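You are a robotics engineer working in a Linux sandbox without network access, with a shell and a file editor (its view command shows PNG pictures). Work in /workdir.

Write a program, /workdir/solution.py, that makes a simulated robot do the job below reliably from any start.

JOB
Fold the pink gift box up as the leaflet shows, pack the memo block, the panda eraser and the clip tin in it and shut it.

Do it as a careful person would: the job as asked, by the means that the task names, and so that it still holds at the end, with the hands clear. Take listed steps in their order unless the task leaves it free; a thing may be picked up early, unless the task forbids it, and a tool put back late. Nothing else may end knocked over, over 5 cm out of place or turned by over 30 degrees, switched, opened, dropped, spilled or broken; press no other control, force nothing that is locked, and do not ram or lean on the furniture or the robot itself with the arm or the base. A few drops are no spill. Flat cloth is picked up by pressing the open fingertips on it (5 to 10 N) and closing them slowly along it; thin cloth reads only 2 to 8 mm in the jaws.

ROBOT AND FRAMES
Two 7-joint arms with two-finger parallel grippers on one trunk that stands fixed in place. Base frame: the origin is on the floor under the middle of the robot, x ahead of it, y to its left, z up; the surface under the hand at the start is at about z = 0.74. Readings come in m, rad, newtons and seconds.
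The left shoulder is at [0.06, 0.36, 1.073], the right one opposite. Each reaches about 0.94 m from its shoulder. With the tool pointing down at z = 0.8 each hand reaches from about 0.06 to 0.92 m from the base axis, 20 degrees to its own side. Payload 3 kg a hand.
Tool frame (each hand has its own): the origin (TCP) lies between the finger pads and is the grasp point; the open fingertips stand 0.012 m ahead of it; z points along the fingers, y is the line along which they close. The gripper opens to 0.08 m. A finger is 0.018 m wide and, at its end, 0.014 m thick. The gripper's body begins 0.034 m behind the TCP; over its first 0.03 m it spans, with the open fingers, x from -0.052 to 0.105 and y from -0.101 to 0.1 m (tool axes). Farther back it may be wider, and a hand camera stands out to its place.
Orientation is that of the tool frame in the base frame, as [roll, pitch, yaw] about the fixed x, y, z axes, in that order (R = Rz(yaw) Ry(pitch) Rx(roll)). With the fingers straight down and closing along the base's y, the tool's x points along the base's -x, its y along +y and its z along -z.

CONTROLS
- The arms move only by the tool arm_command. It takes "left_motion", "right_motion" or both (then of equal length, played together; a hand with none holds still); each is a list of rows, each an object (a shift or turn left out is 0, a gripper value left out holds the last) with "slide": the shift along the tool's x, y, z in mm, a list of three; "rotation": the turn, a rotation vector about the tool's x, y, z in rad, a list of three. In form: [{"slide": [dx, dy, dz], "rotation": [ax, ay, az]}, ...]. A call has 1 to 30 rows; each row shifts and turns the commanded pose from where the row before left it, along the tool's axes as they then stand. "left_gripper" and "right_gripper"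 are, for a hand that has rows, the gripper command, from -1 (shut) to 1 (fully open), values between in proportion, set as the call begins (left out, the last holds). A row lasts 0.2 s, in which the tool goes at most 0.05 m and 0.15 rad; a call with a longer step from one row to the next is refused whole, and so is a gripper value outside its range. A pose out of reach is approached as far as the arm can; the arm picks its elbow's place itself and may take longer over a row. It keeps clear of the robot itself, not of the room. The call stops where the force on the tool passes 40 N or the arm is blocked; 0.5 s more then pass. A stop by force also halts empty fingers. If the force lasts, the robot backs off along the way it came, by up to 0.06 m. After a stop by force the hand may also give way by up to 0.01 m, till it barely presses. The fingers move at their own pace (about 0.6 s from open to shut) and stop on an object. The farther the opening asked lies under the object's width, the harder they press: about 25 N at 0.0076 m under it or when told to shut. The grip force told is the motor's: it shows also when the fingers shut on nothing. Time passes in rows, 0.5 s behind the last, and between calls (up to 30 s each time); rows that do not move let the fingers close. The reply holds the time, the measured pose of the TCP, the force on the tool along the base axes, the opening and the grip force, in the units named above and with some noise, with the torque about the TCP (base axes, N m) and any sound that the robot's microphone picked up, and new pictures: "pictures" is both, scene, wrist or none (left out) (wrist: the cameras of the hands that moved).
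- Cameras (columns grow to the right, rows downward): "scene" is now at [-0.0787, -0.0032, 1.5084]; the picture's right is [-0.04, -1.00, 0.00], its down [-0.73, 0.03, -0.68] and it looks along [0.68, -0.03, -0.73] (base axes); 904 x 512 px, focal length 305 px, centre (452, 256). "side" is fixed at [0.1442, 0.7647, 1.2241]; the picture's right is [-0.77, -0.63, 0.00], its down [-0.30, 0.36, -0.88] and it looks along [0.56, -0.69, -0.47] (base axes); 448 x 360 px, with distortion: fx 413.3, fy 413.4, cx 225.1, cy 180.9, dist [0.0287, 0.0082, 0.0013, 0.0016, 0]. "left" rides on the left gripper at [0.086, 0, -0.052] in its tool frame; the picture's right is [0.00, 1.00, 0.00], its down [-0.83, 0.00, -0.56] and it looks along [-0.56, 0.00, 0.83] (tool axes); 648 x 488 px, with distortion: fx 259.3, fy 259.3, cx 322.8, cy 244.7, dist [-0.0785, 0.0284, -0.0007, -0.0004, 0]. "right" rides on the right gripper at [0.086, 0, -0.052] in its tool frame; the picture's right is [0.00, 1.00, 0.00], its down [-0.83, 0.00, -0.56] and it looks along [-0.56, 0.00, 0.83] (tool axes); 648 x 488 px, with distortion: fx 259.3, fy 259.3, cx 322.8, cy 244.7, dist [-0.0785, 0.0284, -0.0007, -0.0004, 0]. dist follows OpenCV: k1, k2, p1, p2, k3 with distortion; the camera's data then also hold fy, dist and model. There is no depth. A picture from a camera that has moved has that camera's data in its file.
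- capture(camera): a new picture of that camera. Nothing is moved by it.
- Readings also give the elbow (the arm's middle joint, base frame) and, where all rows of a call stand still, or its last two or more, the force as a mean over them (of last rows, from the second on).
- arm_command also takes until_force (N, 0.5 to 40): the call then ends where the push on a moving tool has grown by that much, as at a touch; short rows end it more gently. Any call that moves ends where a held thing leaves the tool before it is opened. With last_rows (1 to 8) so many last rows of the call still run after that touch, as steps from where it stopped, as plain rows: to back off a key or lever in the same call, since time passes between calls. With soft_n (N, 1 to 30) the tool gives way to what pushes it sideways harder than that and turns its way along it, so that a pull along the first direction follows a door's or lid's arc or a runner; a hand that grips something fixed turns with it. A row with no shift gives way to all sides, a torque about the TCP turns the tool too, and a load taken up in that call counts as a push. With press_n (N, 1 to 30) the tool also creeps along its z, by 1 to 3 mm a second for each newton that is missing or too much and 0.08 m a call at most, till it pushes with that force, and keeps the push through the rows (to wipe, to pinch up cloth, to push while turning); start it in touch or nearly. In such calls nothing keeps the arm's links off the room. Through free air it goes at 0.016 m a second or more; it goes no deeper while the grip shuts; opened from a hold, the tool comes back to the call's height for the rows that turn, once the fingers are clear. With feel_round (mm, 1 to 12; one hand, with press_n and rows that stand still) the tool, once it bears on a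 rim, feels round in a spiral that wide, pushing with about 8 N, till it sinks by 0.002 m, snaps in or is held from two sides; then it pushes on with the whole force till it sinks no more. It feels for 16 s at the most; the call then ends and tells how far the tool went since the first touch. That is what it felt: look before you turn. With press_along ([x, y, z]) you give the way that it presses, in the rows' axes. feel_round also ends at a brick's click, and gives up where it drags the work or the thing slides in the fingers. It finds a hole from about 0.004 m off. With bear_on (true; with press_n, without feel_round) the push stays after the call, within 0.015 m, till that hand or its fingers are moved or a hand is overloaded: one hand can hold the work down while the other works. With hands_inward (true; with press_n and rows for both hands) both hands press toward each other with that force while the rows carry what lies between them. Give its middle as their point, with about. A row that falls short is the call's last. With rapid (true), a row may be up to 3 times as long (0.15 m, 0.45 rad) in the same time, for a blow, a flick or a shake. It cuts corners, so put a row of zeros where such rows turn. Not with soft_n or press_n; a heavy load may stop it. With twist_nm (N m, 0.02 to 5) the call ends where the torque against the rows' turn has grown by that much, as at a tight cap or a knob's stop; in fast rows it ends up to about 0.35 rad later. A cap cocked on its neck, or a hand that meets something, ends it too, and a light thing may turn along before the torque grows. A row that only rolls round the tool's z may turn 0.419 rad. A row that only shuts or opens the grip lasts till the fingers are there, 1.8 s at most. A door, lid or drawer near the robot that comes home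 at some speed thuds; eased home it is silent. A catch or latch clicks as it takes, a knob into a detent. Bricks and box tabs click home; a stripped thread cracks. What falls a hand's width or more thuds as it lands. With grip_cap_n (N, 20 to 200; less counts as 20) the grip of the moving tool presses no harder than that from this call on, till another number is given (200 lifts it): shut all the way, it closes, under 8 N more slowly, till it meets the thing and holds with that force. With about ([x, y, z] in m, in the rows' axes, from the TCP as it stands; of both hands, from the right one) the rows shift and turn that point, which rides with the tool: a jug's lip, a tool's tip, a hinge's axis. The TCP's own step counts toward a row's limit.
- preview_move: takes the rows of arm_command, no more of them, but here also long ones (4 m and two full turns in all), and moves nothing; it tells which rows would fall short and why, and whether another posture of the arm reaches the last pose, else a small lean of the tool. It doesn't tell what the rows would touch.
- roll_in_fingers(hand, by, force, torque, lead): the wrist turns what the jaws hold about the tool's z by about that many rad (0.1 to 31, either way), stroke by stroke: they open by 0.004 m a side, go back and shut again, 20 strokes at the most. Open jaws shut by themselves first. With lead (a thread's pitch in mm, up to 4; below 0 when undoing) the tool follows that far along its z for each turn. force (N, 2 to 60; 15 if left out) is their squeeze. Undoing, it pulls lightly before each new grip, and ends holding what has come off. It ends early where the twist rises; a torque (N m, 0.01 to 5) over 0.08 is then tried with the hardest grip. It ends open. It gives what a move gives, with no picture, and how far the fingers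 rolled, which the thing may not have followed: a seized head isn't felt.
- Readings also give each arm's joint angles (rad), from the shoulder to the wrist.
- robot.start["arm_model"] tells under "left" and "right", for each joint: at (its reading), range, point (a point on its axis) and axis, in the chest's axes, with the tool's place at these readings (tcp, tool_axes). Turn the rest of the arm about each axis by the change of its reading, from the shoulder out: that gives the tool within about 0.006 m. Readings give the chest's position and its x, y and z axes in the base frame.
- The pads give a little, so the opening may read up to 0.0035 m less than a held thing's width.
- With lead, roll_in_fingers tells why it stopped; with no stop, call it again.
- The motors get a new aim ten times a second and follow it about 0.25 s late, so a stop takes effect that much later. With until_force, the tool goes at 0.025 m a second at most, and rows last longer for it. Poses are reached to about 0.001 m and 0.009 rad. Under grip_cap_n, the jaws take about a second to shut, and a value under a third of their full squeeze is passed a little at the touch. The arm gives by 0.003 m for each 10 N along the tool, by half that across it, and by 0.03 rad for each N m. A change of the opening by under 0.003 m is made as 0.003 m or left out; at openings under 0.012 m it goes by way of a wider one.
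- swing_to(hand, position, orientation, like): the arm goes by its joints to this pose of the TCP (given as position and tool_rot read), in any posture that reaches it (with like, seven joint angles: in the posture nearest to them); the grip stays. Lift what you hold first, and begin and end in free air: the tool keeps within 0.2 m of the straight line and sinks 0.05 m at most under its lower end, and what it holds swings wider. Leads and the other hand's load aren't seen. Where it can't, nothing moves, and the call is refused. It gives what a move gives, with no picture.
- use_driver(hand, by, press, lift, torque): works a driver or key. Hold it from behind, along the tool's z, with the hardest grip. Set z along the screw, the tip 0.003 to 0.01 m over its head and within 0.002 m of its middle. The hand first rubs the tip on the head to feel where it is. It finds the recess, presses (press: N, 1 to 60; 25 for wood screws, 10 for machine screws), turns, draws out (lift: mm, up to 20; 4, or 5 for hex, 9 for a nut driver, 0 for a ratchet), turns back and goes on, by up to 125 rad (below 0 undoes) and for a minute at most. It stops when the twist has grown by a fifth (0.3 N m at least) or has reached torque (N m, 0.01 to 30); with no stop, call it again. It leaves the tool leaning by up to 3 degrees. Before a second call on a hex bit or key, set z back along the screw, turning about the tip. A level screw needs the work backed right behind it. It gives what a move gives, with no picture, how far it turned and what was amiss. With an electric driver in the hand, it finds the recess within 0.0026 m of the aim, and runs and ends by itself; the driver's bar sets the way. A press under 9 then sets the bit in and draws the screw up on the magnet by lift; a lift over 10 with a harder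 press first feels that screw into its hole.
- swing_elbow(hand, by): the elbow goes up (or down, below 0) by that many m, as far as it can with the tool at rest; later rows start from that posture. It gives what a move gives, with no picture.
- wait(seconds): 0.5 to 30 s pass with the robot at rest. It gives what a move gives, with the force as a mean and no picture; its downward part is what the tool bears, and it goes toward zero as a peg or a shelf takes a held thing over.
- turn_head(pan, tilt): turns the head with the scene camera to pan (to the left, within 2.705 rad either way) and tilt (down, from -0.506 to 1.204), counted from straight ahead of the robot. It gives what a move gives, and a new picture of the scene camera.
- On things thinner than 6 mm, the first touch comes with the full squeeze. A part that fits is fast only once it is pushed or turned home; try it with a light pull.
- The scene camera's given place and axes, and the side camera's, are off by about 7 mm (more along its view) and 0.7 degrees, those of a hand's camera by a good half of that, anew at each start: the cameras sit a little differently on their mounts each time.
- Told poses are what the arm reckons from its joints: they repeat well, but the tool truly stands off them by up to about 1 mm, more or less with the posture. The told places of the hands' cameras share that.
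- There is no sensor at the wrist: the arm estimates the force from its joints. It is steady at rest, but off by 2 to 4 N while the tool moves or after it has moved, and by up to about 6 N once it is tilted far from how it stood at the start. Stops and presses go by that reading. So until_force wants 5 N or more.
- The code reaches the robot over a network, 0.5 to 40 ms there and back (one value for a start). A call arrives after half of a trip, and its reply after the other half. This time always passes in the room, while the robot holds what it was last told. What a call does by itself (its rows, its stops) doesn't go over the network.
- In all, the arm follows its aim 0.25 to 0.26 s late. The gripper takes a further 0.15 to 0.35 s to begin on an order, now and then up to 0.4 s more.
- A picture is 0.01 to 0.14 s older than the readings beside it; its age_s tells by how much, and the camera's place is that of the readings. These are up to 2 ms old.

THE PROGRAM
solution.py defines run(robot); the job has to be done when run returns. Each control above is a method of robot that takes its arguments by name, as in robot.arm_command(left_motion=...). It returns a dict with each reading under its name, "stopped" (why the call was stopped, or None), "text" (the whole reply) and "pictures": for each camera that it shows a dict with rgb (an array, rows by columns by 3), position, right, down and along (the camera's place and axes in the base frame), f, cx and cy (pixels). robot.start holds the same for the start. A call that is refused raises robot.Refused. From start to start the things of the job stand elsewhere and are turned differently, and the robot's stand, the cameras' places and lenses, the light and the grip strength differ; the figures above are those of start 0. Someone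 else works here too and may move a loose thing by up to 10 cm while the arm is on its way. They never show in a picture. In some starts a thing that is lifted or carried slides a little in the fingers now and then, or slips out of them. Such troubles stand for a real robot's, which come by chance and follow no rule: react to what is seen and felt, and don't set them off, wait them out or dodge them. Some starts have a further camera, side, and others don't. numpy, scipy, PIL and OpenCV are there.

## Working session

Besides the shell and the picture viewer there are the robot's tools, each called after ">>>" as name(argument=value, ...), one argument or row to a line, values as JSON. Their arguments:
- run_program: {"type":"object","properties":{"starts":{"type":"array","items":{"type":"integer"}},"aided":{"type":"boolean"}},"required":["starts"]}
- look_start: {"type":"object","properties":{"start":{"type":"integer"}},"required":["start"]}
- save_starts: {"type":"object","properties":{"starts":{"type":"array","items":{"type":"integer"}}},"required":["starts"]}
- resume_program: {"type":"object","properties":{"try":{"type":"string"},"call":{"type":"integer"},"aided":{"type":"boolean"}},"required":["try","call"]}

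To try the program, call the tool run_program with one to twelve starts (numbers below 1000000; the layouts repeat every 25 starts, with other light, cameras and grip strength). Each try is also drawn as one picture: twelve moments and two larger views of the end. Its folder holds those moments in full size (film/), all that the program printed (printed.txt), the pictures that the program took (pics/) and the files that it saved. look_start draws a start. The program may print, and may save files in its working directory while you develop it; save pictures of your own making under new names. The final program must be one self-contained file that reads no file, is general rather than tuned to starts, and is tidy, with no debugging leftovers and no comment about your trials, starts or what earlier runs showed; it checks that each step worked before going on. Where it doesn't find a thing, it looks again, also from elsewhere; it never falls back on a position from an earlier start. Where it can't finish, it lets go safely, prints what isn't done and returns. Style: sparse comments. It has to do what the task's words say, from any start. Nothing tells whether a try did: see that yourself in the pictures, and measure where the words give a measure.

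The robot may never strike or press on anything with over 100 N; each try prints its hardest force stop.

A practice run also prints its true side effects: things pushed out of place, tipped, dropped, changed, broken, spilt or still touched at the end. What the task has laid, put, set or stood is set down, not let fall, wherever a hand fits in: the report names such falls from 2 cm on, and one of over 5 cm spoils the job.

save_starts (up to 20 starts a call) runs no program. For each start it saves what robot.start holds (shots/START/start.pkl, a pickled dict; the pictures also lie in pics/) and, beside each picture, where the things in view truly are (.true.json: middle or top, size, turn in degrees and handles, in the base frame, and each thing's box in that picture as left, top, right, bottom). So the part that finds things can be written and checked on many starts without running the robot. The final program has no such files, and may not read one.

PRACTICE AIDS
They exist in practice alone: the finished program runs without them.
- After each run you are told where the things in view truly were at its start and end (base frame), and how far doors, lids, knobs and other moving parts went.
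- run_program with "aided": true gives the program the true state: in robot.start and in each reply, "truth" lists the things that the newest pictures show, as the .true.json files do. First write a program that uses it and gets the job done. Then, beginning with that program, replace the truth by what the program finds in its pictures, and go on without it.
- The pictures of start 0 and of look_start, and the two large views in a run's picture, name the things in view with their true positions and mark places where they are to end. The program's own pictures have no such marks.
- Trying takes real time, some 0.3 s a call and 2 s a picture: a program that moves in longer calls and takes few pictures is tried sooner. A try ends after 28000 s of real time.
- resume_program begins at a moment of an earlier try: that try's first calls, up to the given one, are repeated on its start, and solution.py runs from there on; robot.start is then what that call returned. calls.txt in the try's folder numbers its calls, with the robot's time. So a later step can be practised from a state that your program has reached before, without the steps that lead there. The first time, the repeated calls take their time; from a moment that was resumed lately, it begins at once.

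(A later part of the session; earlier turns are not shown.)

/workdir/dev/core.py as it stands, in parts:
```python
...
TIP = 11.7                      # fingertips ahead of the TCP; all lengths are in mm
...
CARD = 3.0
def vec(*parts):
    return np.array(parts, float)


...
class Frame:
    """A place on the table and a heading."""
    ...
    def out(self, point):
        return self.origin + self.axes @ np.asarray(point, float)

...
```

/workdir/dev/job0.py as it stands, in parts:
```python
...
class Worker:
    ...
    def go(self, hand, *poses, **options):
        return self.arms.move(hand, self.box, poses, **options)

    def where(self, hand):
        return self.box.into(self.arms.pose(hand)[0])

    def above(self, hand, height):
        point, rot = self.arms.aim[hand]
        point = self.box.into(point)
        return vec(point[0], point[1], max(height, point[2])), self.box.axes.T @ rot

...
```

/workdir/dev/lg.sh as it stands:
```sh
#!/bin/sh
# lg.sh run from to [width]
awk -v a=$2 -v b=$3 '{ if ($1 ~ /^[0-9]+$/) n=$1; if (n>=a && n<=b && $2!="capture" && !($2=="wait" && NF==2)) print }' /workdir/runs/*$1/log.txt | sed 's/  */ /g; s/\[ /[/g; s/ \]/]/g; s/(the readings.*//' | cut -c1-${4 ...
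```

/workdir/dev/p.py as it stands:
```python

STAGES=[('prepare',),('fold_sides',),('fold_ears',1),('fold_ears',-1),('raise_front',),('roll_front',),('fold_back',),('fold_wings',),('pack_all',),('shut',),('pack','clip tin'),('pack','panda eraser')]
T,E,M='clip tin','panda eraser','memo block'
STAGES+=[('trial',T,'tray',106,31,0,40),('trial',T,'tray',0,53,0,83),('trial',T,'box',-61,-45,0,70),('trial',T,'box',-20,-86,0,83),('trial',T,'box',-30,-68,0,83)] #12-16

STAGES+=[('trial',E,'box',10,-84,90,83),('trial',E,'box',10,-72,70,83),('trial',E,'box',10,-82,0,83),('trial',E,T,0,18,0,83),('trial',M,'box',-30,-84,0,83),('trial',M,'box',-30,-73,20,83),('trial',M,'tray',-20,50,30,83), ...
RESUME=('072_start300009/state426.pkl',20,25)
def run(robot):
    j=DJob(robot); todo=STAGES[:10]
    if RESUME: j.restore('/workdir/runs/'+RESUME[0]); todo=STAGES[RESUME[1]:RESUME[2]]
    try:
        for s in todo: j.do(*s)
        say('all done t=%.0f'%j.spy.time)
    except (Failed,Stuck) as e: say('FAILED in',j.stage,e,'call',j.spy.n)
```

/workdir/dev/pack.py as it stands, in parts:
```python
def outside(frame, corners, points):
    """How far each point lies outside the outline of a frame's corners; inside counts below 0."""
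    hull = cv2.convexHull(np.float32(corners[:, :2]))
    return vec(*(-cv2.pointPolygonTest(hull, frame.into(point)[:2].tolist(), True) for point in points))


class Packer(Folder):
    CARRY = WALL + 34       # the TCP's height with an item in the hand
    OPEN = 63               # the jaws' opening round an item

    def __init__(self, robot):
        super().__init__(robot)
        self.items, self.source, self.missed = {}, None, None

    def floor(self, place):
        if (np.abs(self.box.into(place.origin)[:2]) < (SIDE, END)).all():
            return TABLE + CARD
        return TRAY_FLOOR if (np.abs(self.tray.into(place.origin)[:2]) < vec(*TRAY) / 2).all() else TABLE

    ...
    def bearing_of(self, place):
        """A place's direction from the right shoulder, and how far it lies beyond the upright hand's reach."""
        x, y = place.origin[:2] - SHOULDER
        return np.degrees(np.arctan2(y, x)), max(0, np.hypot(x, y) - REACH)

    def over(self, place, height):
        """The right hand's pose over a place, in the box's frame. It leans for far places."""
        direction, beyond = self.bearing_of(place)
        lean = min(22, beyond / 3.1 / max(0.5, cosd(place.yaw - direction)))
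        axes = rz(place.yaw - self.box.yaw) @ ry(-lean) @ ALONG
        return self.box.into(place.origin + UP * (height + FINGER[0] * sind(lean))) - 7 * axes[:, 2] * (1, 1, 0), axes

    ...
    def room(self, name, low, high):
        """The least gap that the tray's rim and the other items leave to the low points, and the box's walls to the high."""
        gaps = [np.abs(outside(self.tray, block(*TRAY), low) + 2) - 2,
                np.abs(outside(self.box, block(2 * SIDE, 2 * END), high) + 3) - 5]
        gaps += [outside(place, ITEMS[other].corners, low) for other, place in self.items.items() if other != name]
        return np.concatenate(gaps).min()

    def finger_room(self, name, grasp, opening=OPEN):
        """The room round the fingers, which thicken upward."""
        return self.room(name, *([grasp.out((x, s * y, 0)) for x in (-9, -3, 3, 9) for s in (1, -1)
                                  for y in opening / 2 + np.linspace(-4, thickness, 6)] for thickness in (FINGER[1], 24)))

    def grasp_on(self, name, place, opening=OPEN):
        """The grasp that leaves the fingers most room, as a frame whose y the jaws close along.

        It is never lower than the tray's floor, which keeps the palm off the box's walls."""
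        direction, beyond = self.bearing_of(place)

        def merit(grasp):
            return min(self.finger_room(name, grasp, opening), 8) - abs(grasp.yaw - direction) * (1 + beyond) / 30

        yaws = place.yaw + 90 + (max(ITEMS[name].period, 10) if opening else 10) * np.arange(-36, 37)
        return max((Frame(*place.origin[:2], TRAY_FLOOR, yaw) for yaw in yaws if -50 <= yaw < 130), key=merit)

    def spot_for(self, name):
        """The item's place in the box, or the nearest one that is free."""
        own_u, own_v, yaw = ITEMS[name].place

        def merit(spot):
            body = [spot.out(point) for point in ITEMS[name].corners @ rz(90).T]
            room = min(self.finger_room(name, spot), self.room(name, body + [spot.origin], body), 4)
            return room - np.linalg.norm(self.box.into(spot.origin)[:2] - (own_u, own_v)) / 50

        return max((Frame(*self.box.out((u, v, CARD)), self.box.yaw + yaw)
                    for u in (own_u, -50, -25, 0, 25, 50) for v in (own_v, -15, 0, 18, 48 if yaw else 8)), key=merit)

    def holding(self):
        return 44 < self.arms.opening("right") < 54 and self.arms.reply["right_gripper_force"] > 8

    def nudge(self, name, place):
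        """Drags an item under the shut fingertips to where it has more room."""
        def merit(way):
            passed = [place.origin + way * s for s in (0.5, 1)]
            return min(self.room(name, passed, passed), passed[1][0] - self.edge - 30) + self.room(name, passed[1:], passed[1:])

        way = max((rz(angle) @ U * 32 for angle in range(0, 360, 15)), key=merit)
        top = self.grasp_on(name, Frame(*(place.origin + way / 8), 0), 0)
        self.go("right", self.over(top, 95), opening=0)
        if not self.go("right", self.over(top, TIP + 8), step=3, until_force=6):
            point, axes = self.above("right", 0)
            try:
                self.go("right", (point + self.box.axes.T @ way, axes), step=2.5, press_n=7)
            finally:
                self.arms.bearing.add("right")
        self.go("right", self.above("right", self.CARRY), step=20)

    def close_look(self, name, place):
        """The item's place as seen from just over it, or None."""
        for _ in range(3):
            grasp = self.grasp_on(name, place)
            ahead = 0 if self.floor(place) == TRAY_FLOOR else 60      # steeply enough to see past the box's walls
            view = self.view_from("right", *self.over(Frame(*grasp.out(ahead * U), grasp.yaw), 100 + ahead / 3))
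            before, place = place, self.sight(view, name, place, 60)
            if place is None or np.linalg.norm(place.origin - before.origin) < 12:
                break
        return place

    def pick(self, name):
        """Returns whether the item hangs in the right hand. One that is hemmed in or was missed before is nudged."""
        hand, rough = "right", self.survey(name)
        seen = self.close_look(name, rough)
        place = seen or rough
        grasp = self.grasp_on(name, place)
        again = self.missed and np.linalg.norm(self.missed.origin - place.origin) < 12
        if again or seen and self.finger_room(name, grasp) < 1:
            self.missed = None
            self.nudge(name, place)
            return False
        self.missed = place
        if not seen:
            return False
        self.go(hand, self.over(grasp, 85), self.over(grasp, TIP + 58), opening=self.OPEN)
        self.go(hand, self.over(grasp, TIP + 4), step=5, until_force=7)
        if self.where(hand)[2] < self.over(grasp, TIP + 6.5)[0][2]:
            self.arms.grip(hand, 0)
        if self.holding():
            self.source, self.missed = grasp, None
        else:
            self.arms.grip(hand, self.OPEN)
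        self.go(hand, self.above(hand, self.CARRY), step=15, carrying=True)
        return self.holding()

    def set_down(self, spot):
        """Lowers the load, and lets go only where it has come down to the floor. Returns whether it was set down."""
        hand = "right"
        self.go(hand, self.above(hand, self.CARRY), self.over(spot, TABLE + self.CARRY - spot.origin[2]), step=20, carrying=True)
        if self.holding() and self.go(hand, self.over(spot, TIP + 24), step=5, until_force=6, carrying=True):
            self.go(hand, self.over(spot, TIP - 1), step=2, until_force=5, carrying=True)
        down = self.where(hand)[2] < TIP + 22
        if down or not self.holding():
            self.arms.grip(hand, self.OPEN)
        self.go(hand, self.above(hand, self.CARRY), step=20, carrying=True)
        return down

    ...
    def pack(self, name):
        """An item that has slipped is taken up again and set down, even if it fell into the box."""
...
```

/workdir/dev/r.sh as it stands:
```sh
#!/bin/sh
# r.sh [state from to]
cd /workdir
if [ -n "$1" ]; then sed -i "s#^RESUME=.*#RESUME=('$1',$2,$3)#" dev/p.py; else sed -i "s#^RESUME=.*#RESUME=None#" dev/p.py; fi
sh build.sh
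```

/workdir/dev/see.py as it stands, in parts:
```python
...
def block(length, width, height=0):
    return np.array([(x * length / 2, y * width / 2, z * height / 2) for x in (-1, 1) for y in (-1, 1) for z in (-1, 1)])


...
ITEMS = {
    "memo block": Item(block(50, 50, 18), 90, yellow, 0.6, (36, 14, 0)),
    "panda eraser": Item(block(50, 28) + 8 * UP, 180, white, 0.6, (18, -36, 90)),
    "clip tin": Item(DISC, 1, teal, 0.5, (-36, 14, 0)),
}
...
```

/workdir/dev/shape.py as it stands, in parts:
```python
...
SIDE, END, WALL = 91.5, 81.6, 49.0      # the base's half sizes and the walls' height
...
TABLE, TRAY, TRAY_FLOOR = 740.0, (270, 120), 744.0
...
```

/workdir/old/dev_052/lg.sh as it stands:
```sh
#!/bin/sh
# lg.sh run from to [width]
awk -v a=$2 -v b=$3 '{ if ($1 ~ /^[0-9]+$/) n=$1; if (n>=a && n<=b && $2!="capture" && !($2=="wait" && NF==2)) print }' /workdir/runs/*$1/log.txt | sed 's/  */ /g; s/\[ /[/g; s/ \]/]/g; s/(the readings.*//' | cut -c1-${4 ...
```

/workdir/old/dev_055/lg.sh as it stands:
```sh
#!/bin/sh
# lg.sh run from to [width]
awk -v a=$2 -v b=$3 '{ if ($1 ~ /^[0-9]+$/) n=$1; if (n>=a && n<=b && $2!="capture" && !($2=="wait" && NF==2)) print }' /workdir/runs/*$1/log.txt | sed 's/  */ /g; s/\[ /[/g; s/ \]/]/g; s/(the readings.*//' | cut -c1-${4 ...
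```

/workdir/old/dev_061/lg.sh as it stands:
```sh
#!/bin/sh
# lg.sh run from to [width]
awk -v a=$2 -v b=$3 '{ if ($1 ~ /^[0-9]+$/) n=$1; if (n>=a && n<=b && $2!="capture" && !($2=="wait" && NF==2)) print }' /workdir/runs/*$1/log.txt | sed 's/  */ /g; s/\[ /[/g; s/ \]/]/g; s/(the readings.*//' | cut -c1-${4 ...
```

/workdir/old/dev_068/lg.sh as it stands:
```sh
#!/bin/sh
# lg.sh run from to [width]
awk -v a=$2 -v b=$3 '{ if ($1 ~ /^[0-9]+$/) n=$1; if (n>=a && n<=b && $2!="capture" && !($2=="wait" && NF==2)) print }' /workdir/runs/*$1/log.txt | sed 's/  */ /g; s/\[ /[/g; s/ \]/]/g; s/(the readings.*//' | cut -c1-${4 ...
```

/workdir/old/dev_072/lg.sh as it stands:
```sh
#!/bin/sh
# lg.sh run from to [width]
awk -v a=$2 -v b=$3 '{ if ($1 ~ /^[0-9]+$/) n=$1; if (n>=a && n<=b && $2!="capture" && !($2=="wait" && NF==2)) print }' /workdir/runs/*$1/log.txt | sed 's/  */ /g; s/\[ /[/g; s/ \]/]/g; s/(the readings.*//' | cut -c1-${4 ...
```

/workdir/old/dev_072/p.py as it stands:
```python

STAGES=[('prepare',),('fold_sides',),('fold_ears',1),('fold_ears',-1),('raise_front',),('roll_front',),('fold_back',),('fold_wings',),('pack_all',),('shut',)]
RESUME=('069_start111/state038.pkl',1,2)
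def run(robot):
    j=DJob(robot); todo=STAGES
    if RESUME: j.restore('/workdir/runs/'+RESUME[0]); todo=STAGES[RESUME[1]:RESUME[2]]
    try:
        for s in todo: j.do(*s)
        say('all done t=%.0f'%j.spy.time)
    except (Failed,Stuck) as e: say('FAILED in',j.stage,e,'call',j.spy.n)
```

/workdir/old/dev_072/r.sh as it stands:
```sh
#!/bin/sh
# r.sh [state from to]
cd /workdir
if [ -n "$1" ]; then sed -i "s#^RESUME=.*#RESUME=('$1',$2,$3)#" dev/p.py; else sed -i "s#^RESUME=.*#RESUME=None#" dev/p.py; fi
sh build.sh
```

View /workdir/pics/a.png

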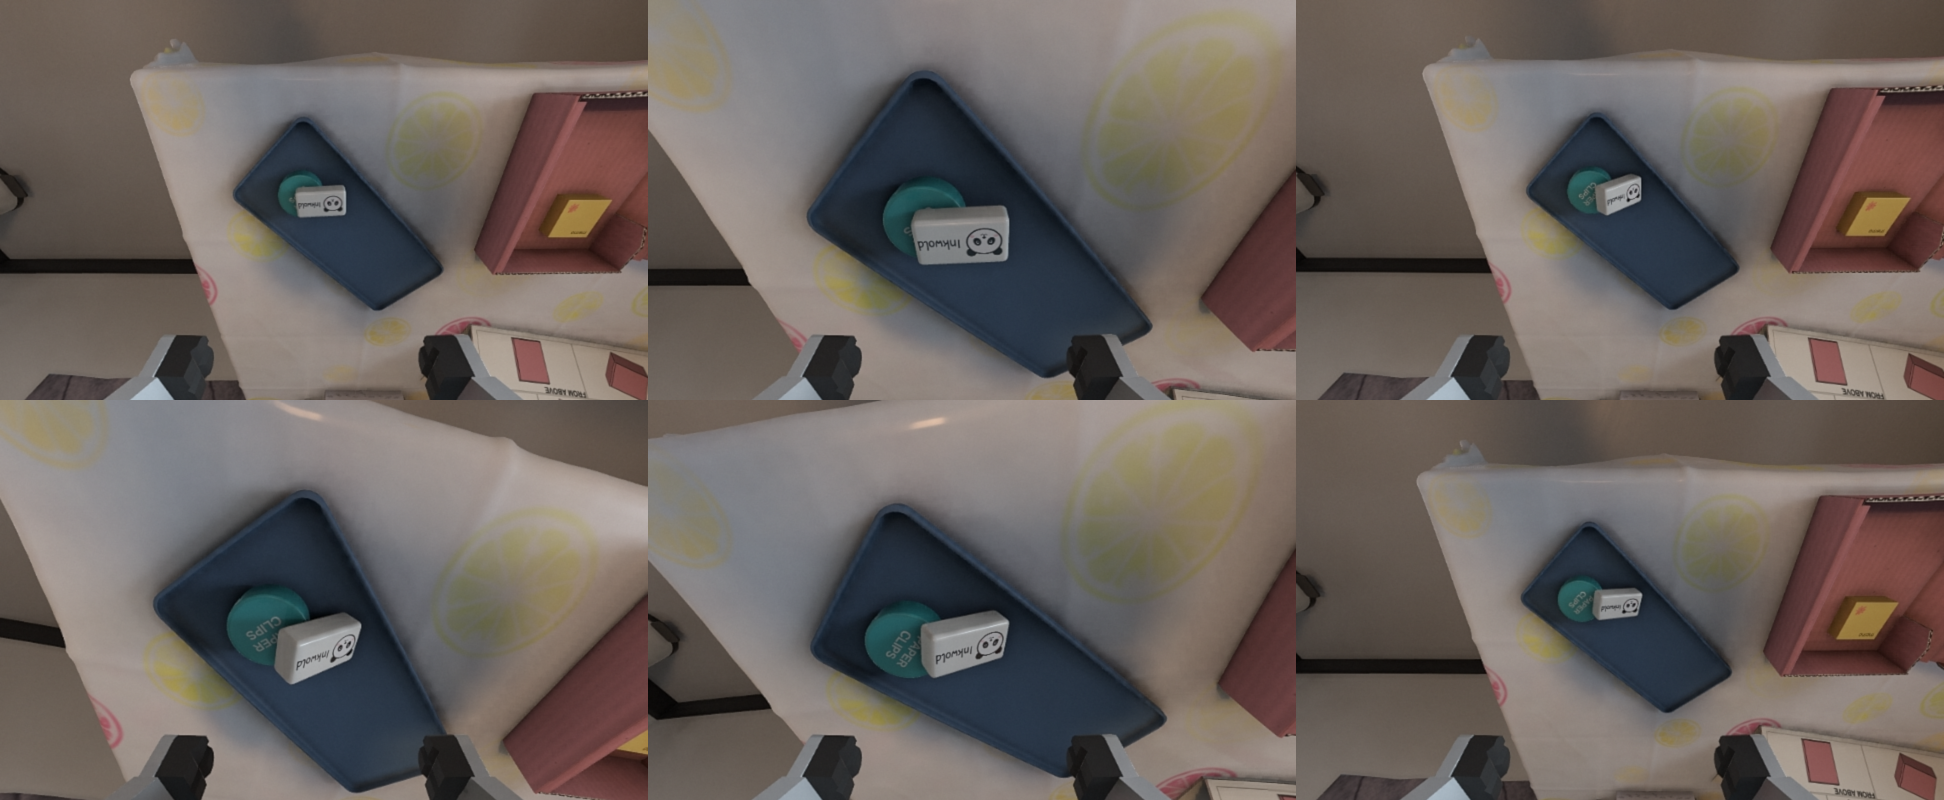

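```bash
cd /workdir; python3 - <<'E'
p='/workdir/dev/pack.py'; s=open(p).read()
def sub(a,b):
    global s
    assert s.count(a)==1,a
    s=s.replace(a,b)
sub('''    OPEN = 63               # the jaws' opening round an item
''','''    OPEN = 63               # the jaws' opening round an item
    DEEP, SHALLOW = 8, 14   # fingertip heights that keep the palm over the box's walls, and the tips over the tray's rim
''')
sub('''        self.items, self.source, self.missed = {}, None, None
''','''        self.items, self.source, self.missed, self.tray_pressed = {}, None, None, False
''')
sub('''        gaps = [np.abs(outside(self.tray, block(*TRAY), low) + 2) - 2,
                np.abs(outside(self.box, block(2 * SIDE, 2 * END), high) + 3) - 5]
''','''        gaps = [np.abs(outside(self.box, block(2 * SIDE, 2 * END), high) + 3) - 5]
        if low[0][2] < TABLE + self.SHALLOW - 1:
            gaps.append(np.abs(outside(self.tray, block(*TRAY), low) + 2) - 2)
''')
a=s.index('    def grasp_on'); b=s.index('    def spot_for')
s=s[:a]+'''    def grasp_on(self, name, place, opening=OPEN):
        """The grasp that leaves the fingers most room, as a frame between their tips whose y the jaws close along."""
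        direction, beyond = self.bearing_of(place)

        def merit(grasp):
            room = min(self.finger_room(name, grasp, opening), 8)
            return room - 0.8 * grasp.origin[2] - abs(grasp.yaw - direction) * (1 + beyond) / 30

        yaws = place.yaw + 90 + (max(ITEMS[name].period, 10) if opening else 10) * np.arange(-36, 37)
        heights = (self.DEEP, self.SHALLOW) if self.floor(place) == TRAY_FLOOR else (self.DEEP,)
        return max((Frame(*place.origin[:2], TABLE + z, yaw) for z in heights for yaw in yaws if -50 <= yaw < 130), key=merit)

'''+s[b:]
sub("max((Frame(*self.box.out((u, v, CARD)), self.box.yaw + yaw)","max((Frame(*self.box.out((u, v, self.DEEP)), self.box.yaw + yaw)")
sub("self.over(top, 95)","self.over(top, 90)")
sub("self.over(top, TIP + 8)","self.over(top, TIP + 4)")
sub("100 + ahead / 3","96 + ahead / 3")
sub('''        if again or seen and self.finger_room(name, grasp) < 1:
            self.missed = None
''','''        on_tray = self.floor(place) == TRAY_FLOOR
        if (again or seen and self.finger_room(name, grasp) < 1) and not (on_tray and self.tray_pressed):
            self.missed, self.tray_pressed = None, self.tray_pressed or on_tray     # the tray may slide along, so once only
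''')
sub("self.over(grasp, 85), self.over(grasp, TIP + 58)","self.over(grasp, 81), self.over(grasp, TIP + 52)")
sub("self.over(grasp, TIP + 4), step=5","self.over(grasp, TIP), step=5")
sub("self.over(grasp, TIP + 6.5)","self.over(grasp, TIP + 2.5)")
sub('''        hand = "right"
        self.go(hand, self.above(hand, self.CARRY), self.over(spot, TABLE + self.CARRY - spot.origin[2]), step=20, carrying=True)
        if self.holding() and self.go(hand, self.over(spot, TIP + 24), step=5, until_force=6, carrying=True):
            self.go(hand, self.over(spot, TIP - 1), step=2, until_force=5, carrying=True)
''','''        hand = "right"
        point, axes = self.over(spot, TABLE + self.CARRY - spot.origin[2])
        entry = vec(point[0], min(point[1], max(self.where(hand)[1], -110)), point[2])     # not over what is packed
        self.go(hand, self.above(hand, self.CARRY), (entry, axes), (point, axes), step=20, carrying=True)
        if self.holding() and self.go(hand, self.over(spot, TIP + 19), step=5, until_force=6, carrying=True):
            self.go(hand, self.over(spot, TIP - 7), step=2, until_force=5, carrying=True)
''')
open(p,'w').write(s)
p='/workdir/dev/p.py'; s=open(p).read()
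s=s.replace("RESUME=","""STAGES+=[('trial',E,'tray',0,28,90,83),('trial',E,'tray',-10,-48,100,83),('trial',M,'box',-30,-84,0,83),('trial',M,'box',-30,-73,20,83),('trial',M,'tray',20,50,30,83),('trial',T,'box',-30,-78,0,83),('trial',T,'tray',104,29,0,40),('trial',T,'box',-5,-36,0,83)] #25-32
RESUME=""",1)
open(p,'w').write(s)
E
sh dev/r.sh 072_start300009/state426.pkl 25 33
```

```text
(no output)
```

>>> resume_program(
  try="072_start300009",
  call=426,
  aided=true,
)

```text
start 300009: the program ran to its end; ended at 1533 s after 436 calls; force stops 0; side effects: none; picture: runs/078_start300009/film.png
truly, at the start (base frame, m): pink gift box middle [0.707, 0.237, 0.741], turned -5.0 degrees; memo block middle [0.682, -0.129, 0.753], turned -43.0 degrees; pink gift box inside top [0.707, 0.238, 0.743], turned -5.0 degrees; panda eraser middle [0.74, -0.073, 0.752], turned -52.0 degrees; clip tin middle [0.619, -0.19, 0.753], turned -46.0 degrees; pink gift box left side middle [0.591, 0.246, 0.741], turned to 0.0 degrees (shut 90.0, open 0.0); pink gift box left back ear middle [0.6, 0.352, 0.741], turned to 0.0 degrees (shut 90.0, open 0.0); blue present tray middle [0.676, -0.134, 0.746], turned -136.0 degrees; pink gift box left front ear middle [0.582, 0.139, 0.741], turned to -0.0 degrees (shut 90.0, open 0.0); pink gift box left lid wing middle [0.619, 0.455, 0.741], turned to 0.0 degrees (shut 90.0, open 0.0); pink gift box back wall middle [0.715, 0.342, 0.741], turned to -0.0 degrees (shut 90.0, open 0.0); pink gift box lid middle [0.724, 0.443, 0.741], turned to 0.0 degrees (shut 90.0, open 0.0); pink gift box front wall middle [0.698, 0.131, 0.741], turned to -0.0 degrees (shut 90.0, open 0.0); pink gift box wall top middle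 [0.696, 0.103, 0.741], turned to -0.0 degrees (shut 90.0, open 0.0); pink gift box inner wall middle [0.693, 0.076, 0.741], turned to -0.0 degrees (shut 90.0, open 0.0); pink gift box right side middle [0.822, 0.227, 0.741], turned to 0.0 degrees (shut 90.0, open 0.0)
truly, at the end (base frame, m): pink gift box middle [0.603, 0.135, 0.741], turned 1.0 degrees; memo block middle [0.575, 0.15, 0.752], turned 1.0 degrees; pink gift box inside top [0.603, 0.136, 0.743], turned 1.0 degrees; panda eraser middle [0.624, 0.104, 0.751], turned 12.0 degrees; clip tin middle [0.548, 0.098, 0.752], turned 71.0 degrees; pink gift box lid flap middle [0.6, 0.375, 0.886], turned to 50.7 degrees (shut 90.0, open 0.0); pink gift box wall top middle [0.604, 0.056, 0.791], turned to 80.2 degrees (shut 90.0, open 0.0); pink gift box left front ear middle [0.542, 0.056, 0.767], turned to 89.6 degrees (shut 90.0, open 0.0); pink gift box left side middle [0.511, 0.134, 0.766], turned to 88.7 degrees (shut 90.0, open 0.0); pink gift box inner wall middle [0.604, 0.06, 0.768], turned to 98.8 degrees (shut 90.0, open 0.0); pink gift box front wall middle [0.604, 0.053, 0.766], turned to 89.5 degrees (shut 90.0, open 0.0); pink gift box lid middle [0.601, 0.317, 0.816], turned to 8.2 degrees (shut 90.0, open 0.0); pink gift box left lid wing middle [0.514, 0.306, 0.833], turned to 90.2 degrees (shut 90.0, open 0.0); pink gift box right lid wing middle [0.689, 0.308, 0.833], turned to 89.0 degrees (shut 90.0, open 0.0); pink gift box left back ear middle [0.538, 0.212, 0.767], turned to 91.0 degrees (shut 90.0, open 0.0); pink gift box right front ear middle [0.667, 0.057, 0.767], turned to 89.6 degrees (shut 90.0, open 0.0)
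truly, parts that move: pink gift box left side turns from 90 (shut) to 0 (open) degrees: 0 at the start, 0 to 88.7 on the way, 88.7 at the end; pink gift box left back ear turns from 90 (shut) to 0 (open) degrees: 0 at the start, 0 to 91 on the way, 91 at the end; pink gift box left front ear turns from 90 (shut) to 0 (open) degrees: -0 at the start, -0 to 89.6 on the way, 89.6 at the end; pink gift box left lid wing turns from 90 (shut) to 0 (open) degrees: 0 at the start, 0 to 90.2 on the way, 90.2 at the end; pink gift box back wall turns from 90 (shut) to 0 (open) degrees: -0 at the start, -0 to 34.3 on the way, 31.7 at the end; pink gift box lid turns from 90 (shut) to 0 (open) degrees: 0 at the start, 0 to 9.1 on the way, 8.2 at the end; pink gift box front wall turns from 90 (shut) to 0 (open) degrees: -0 at the start, -0 to 89.5 on the way, 89.5 at the end; pink gift box wall top turns from 90 (shut) to 0 (open) degrees: -0 at the start, -0 to 80.2 on the way, 80.2 at the end
TRIAL panda eraser ('tray', 0, 28, 90, 83) calls 426 465 tray [0.676, -0.134, 0.746] -136.0
TRIAL panda eraser ('tray', -10, -48, 100, 83) calls 465 504 tray [0.677, -0.133, 0.746] -136.0
NUDGE memo block [645.2 137.2] call 510
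TRIAL memo block ('box', -30, -84, 0, 83) calls 504 554 tray [0.677, -0.133, 0.746] -136.0
NUDGE memo block [555.8 102.2] call 578
TRIAL memo block ('box', -30, -73, 20, 83) calls 554 604 tray [0.677, -0.133, 0.746] -136.0
TRIAL memo block ('tray', 20, 50, 30, 83) calls 604 653 tray [0.677, -0.133, 0.746] -136.0
TRIAL clip tin ('box', -30, -78, 0, 83) calls 653 692 tray [0.677, -0.133, 0.746] -136.0
NUDGE clip tin [736.5 -26.2] call 727
TRIAL clip tin ('tray', 104, 29, 0, 40) calls 692 753 tray [0.676, -0.132, 0.746] -135.0
NUDGE clip tin [594.4 103.1] call 777
NUDGE clip tin [572.4  99.1] call 788
NUDGE clip tin [543.9  92.1] call 799
NUDGE clip tin [571.9  86.1] call 810
NUDGE clip tin [546.4 100.6] call 821
NUDGE clip tin [575.9  86.6] call 832
NUDGE clip tin [545.4  96.1] call 843
NUDGE clip tin [575.9  90.1] call 854
TRIAL clip tin ('box', -5, -36, 0, 83) calls 753 862 tray [0.676, -0.132, 0.746] -135.0
all done t=1533
```

```bash
cd /workdir; sh dev/lg.sh 078_start300009 440 862 190 | grep  'NUDGE\|GRASP\|@\|TRIAL' | sed 's/|o[0-9]* \[[-0-9 ]*\] -*[0-9]*//; s/tray \[.*//; s/F \[[-0-9 ]*\]//' | awk '/GRASP/{g=$0;next} {if(g)print g; g=""; print}' | cut -c1-130 | head -150
```

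```text
440 r [47.5 -231.1 83.8]  w48/22N  eraser@[659 -111 817] t0 
441 r [47.6 -231.1 83.8]  w70  eraser@[659 -111 752] t0 
GRASP yaw -48 room 16.9 
453 r [47.9 -227.6 20.7]  w48/22N  eraser@[661 -110 753] t0 
454 r [47.6 -227.8 84.7] e[1. 0.8 1.7]  w48/23N  eraser@[661 -110 816] t0 
458 r [18.1 -35.7 83.5]  w48/23N  ls=89 rbe=91 lbe=91 eraser@[629 87 815] t0 
459 r [18.5 -35.7 40.]  w48/22N  eraser@[629 87 772] t0 
460 r [19. -35.6 19.7] e[1. 0.4 7.]  w48/22N  eraser@[630 87 752] t0 TOUCH
TRIAL panda eraser ('tray', 0, 28, 90, 83) calls 426 465 
GRASP yaw 90 room 10.0 
474 r [17.8 -32.6 19.5]  w48/22N  eraser@[628 87 752] t0 
475 r [17.3 -33.1 83.]  w48/22N  eraser@[628 87 815] t0 
479 r [91. -293.8 82.9]  w48/22N  eraser@[700 -174 815] t1 
480 r [91. -293.7 82.9]  w70  eraser@[686 -165 752] t0 
GRASP yaw -26 room 6.6 
492 r [74.1 -282.2 20.2]  w49/22N  eraser@[687 -164 753] t0 
493 r [73.6 -282.2 82.8]  w49/23N  eraser@[687 -164 816] t0 
497 r [17.5 -36.6 83.3]  w49/23N  eraser@[627 87 816] t1 
498 r [17.1 -35.6 39.7]  w49/23N  eraser@[627 88 772] t1 
499 r [17. -36.1 19.4] e[-1. -0.1 6.7]  w49/23N  eraser@[626 88 752] t1 TOUCH
TRIAL panda eraser ('tray', -10, -48, 100, 83) calls 465 504 
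GRASP yaw 90 room -2.5 
NUDGE memo block [645.2 137.2] call 510
GRASP yaw 40 room 18.4 
513 r [3.2 27.2 33.2] e[2.4 0.3 0.1]  w0  bw=33 block@[626 142 752] t0 eraser@[612 91 751] t0 
GRASP yaw 89 room 12.4 
525 r [16.1 23.4 83.8]  w50/24N  block@[626 142 816] t0 
529 r [-29.1 -83.5 84.1]  w50/24N  block@[565 41 816] t0 
530 r [-29.1 -83.4 84.1]  w70  block@[565 -7 749] t180 
GRASP yaw 92 room 36.6 
543 r [-30. -131.4 84.4]  w49/24N  block@[565 -7 813] t180 
547 r [-24.2 13.3 83.7]  w49/24N  block@[571 138 812] t180 
548 r [-23.7 13.5 39.3]  w49/24N  block@[571 138 768] t180 
549 r [-23.6 14.1 24.1] e[1.4 0.1 11.4]  w49/24N  block@[571 139 752] t180 TOUCH
TRIAL memo block ('box', -30, -84, 0, 83) calls 504 554 
GRASP yaw 0 room 4.0 
564 r [-25.6 13.6 82.8]  w50/24N  block@[571 138 815] t180 
568 r [-30.1 -72.7 83.4]  w50/24N  block@[566 52 816] t180 
569 r [-30.4 -72.6 83.1]  w70  block@[556 102 752] t0 
GRASP yaw 10 room -4.8 
NUDGE memo block [555.8 102.2] call 578
GRASP yaw 40 room 13.1 
581 r [-30.5 11.3 32.9]  w0  bw=32 block@[563 119 752] t0 eraser@[617 106 751] t0 
GRASP yaw 9 room 11.8 
591 r [-33.1 -5.8 20.1]  w63  block@[562 116 752] t0 eraser@[617 104 751] t0 
592 r [-33.2 -5.8 20.1]  w50/24N  block@[562 119 752] t0 
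593 r [-33.6 -5.8 83.1]  w49/23N  block@[561 119 808] t0 
597 r [-24.5 13.8 84.2]  w49/22N  l=8 block@[575 150 809] t0 
598 r [-25.2 13.9 39.9]  w49/22N  block@[575 150 765] t0 
599 r [-24.7 14.3 27.] e[0.3 0.3 14.3]  w49/23N  block@[575 151 752] t0 TOUCH
TRIAL memo block ('box', -30, -73, 20, 83) calls 554 604 
GRASP yaw 0 room 3.6 
614 r [-25.5 13.9 83.]  w50/24N  block@[575 151 816] t0 
618 r [53.6 -220.1 82.4]  w50/24N  block@[655 -83 815] t0 
619 r [53.5 -220. 82.6]  w70  block@[660 -87 759] t10 
GRASP yaw -17 room 39.5 
642 r [62.1 -225. 83.3]  w50/22N  block@[660 -87 816] t10 
646 r [-25. 13.4 83.9]  w50/21N  block@[573 150 817] t10 
647 r [-25.1 13.7 38.7]  w50/22N  block@[573 150 772] t10 
648 r [-24.7 14. 24.7] e[0.3 -0. 12.]  w50/21N  block@[573 150 757] t9 TOUCH
649 r [-24.7 14. 24.7]  w63  block@[572 151 752] t0 
TRIAL memo block ('tray', 20, 50, 30, 83) calls 604 653 
GRASP yaw 20 room 9.1 
662 r [20. -324. 19.]  w47/23N  tin@[619 -188 753] t0 
663 r [19.6 -324. 81.8]  w47/22N  tin@[618 -189 816] t0 
664 l [0.6 240. 299.9]  w80  tin@[619 -188 816] t0 
667 r [-29.9 -77.4 83.6]  w47/22N  tin@[568 59 817] t0 
668 r [-30.2 -77.9 83.]  w70  tin@[570 8 764] t99 
GRASP yaw 66 room 11.5 
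681 r [-29.8 -126. 83.7]  w49/24N  tin@[570 8 827] t99 
685 r [48.3 13.7 84.3] e[-1.7 -0.3 1.3]  w48/23N  tin@[645 150 828] t98 
686 r [49.6 14.5 40.2]  w48/22N  tin@[646 151 784] t98 
687 r [49.5 14.3 23.5] e[-0.5 0.3 10.8]  w48/22N  tin@[646 151 767] t98 TOUCH
688 r [49.5 14.3 23.5]  w63  eraser@[616 103 751] t0 
TRIAL clip tin ('box', -30, -78, 0, 83) calls 653 692 
GRASP yaw 24 room 1.2 
702 r [47.1 17.8 83.7]  w47/23N  tin@[645 153 831] t98 
706 r [128.7 -175.7 41.]  w47/24N  tin@[727 -41 788] t98 
707 r [128.6 -175.6 40.6]  w70  tin@[727 -41 768] t99 
GRASP yaw 30 room 41.9 
719 r [135.7 -170.9 27.2]  w18/24N  tin@[712 -44 768] t90 
720 r [135.2 -171.4 26.]  w63  tin@[732 -35 768] t86 
GRASP yaw -42 room 8.9 
NUDGE clip tin [736.5 -26.2] call 727
GRASP yaw 40 room 7.4 
729 r [136. -166.4 64.1] e[1.1 0.3 40.4]  w0  tin@[734 -34 768] t86 TOUCH
730 r [128. -196.3 65.9] e[0.3 1. 1.8]  w0  tin@[730 -49 769] t115 
731 r [127.1 -197.3 86.1] e[-0.6 0. 22.]  w0  tin@[741 -72 753] t180 
GRASP yaw 23 room 8.3 
742 r [140. -207.4 83.3]  w47/24N  tin@[740 -71 816] t180 
746 r [50.7 14.3 82.6]  w47/23N  tin@[650 150 815] t180 
747 r [50.7 14.2 39.1]  w47/23N  tin@[651 151 772] t180 
748 r [50.2 14. 19.2] e[0.2 0. 6.5]  w47/23N  tin@[650 150 752] t180 TOUCH
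TRIAL clip tin ('tray', 104, 29, 0, 40) calls 692 753 
GRASP yaw 23 room 4.0 
763 r [49. 14.5 82.7]  w47/23N  tin@[650 151 815] t180 
767 r [-5.3 -35.8 83.]  w47/23N  tin@[596 101 816] t180 
768 r [-5.2 -35.7 83.]  w70  tin@[596 101 769] t180 
GRASP yaw -42 room -3.1 
NUDGE clip tin [594.4 103.1] call 777
GRASP yaw 10 room -10.0 
780 r [-41.4 -42.5 41.5] e[-0.3 -0.1 -8.6]  w0/20N  eraser@[617 104 751] t0 tin@[573 97 761] t155 
GRASP yaw 50 room -3.8 
NUDGE clip tin [572.4 99.1] call 788
GRASP yaw 40 room 11.2 
791 r [-59.1 -46. 33.2] e[3.3 0.3 -14.3]  w0/22N  eraser@[619 105 751] t0 tin@[546 92 752] t180 
792 r [-62. -47.1 53.1] e[0.4 -0.8 5.6]  w0/23N  tin@[545 91 752] t180 
GRASP yaw 40 room -4.4 
NUDGE clip tin [543.9 92.1] call 799
GRASP yaw 50 room 6.1 
802 r [-22.1 -52.4 33.1] e[-1.9 1.2 -0.1]  w0/32N  block@[575 150 752] t0 tin@[572 86 752] t180 
GRASP yaw 76 room -0.7 
NUDGE clip tin [571.9 86.1] call 810
GRASP yaw 70 room 8.7 
813 r [-56.3 -32.7 32.9] e[2.5 -1.6 -0.1]  w0  tin@[548 101 752] t180 
GRASP yaw 52 room -3.9 
NUDGE clip tin [546.4 100.6] call 821
GRASP yaw 40 room 11.0 
824 r [-21.1 -51.8 33.3] e[1.8 1.6 0.3]  w0  eraser@[624 104 751] t0 tin@[577 86 752] t180 
GRASP yaw 78 room -2.3 
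NUDGE clip tin [575.9 86.6] call 832
GRASP yaw 70 room 8.3 
835 r [-57.6 -39.8 33.1]  w0/32N  tin@[547 95 752] t180 
GRASP yaw 40 room -4.5 
NUDGE clip tin [545.4 96.1] call 843
GRASP yaw 40 room 8.2 
846 r [-19.5 -47.6 33.1] e[-0.8 2.6 0.]  w0  tin@[577 90 752] t180 
GRASP yaw 43 room -3.0 
NUDGE clip tin [575.9 90.1] call 854
GRASP yaw 60 room 8.6 
857 r [-57. -35.6 33.] e[2.7 0.6 -0.2]  w0  tin@[549 99 752] t180 
858 r [-59.4 -36.2 53.3] e[0.3 0. 20.1]  w0  tin@[548 98 752] t180 
TRIAL clip tin ('box', -5, -36, 0, 83) calls 753 862 
```

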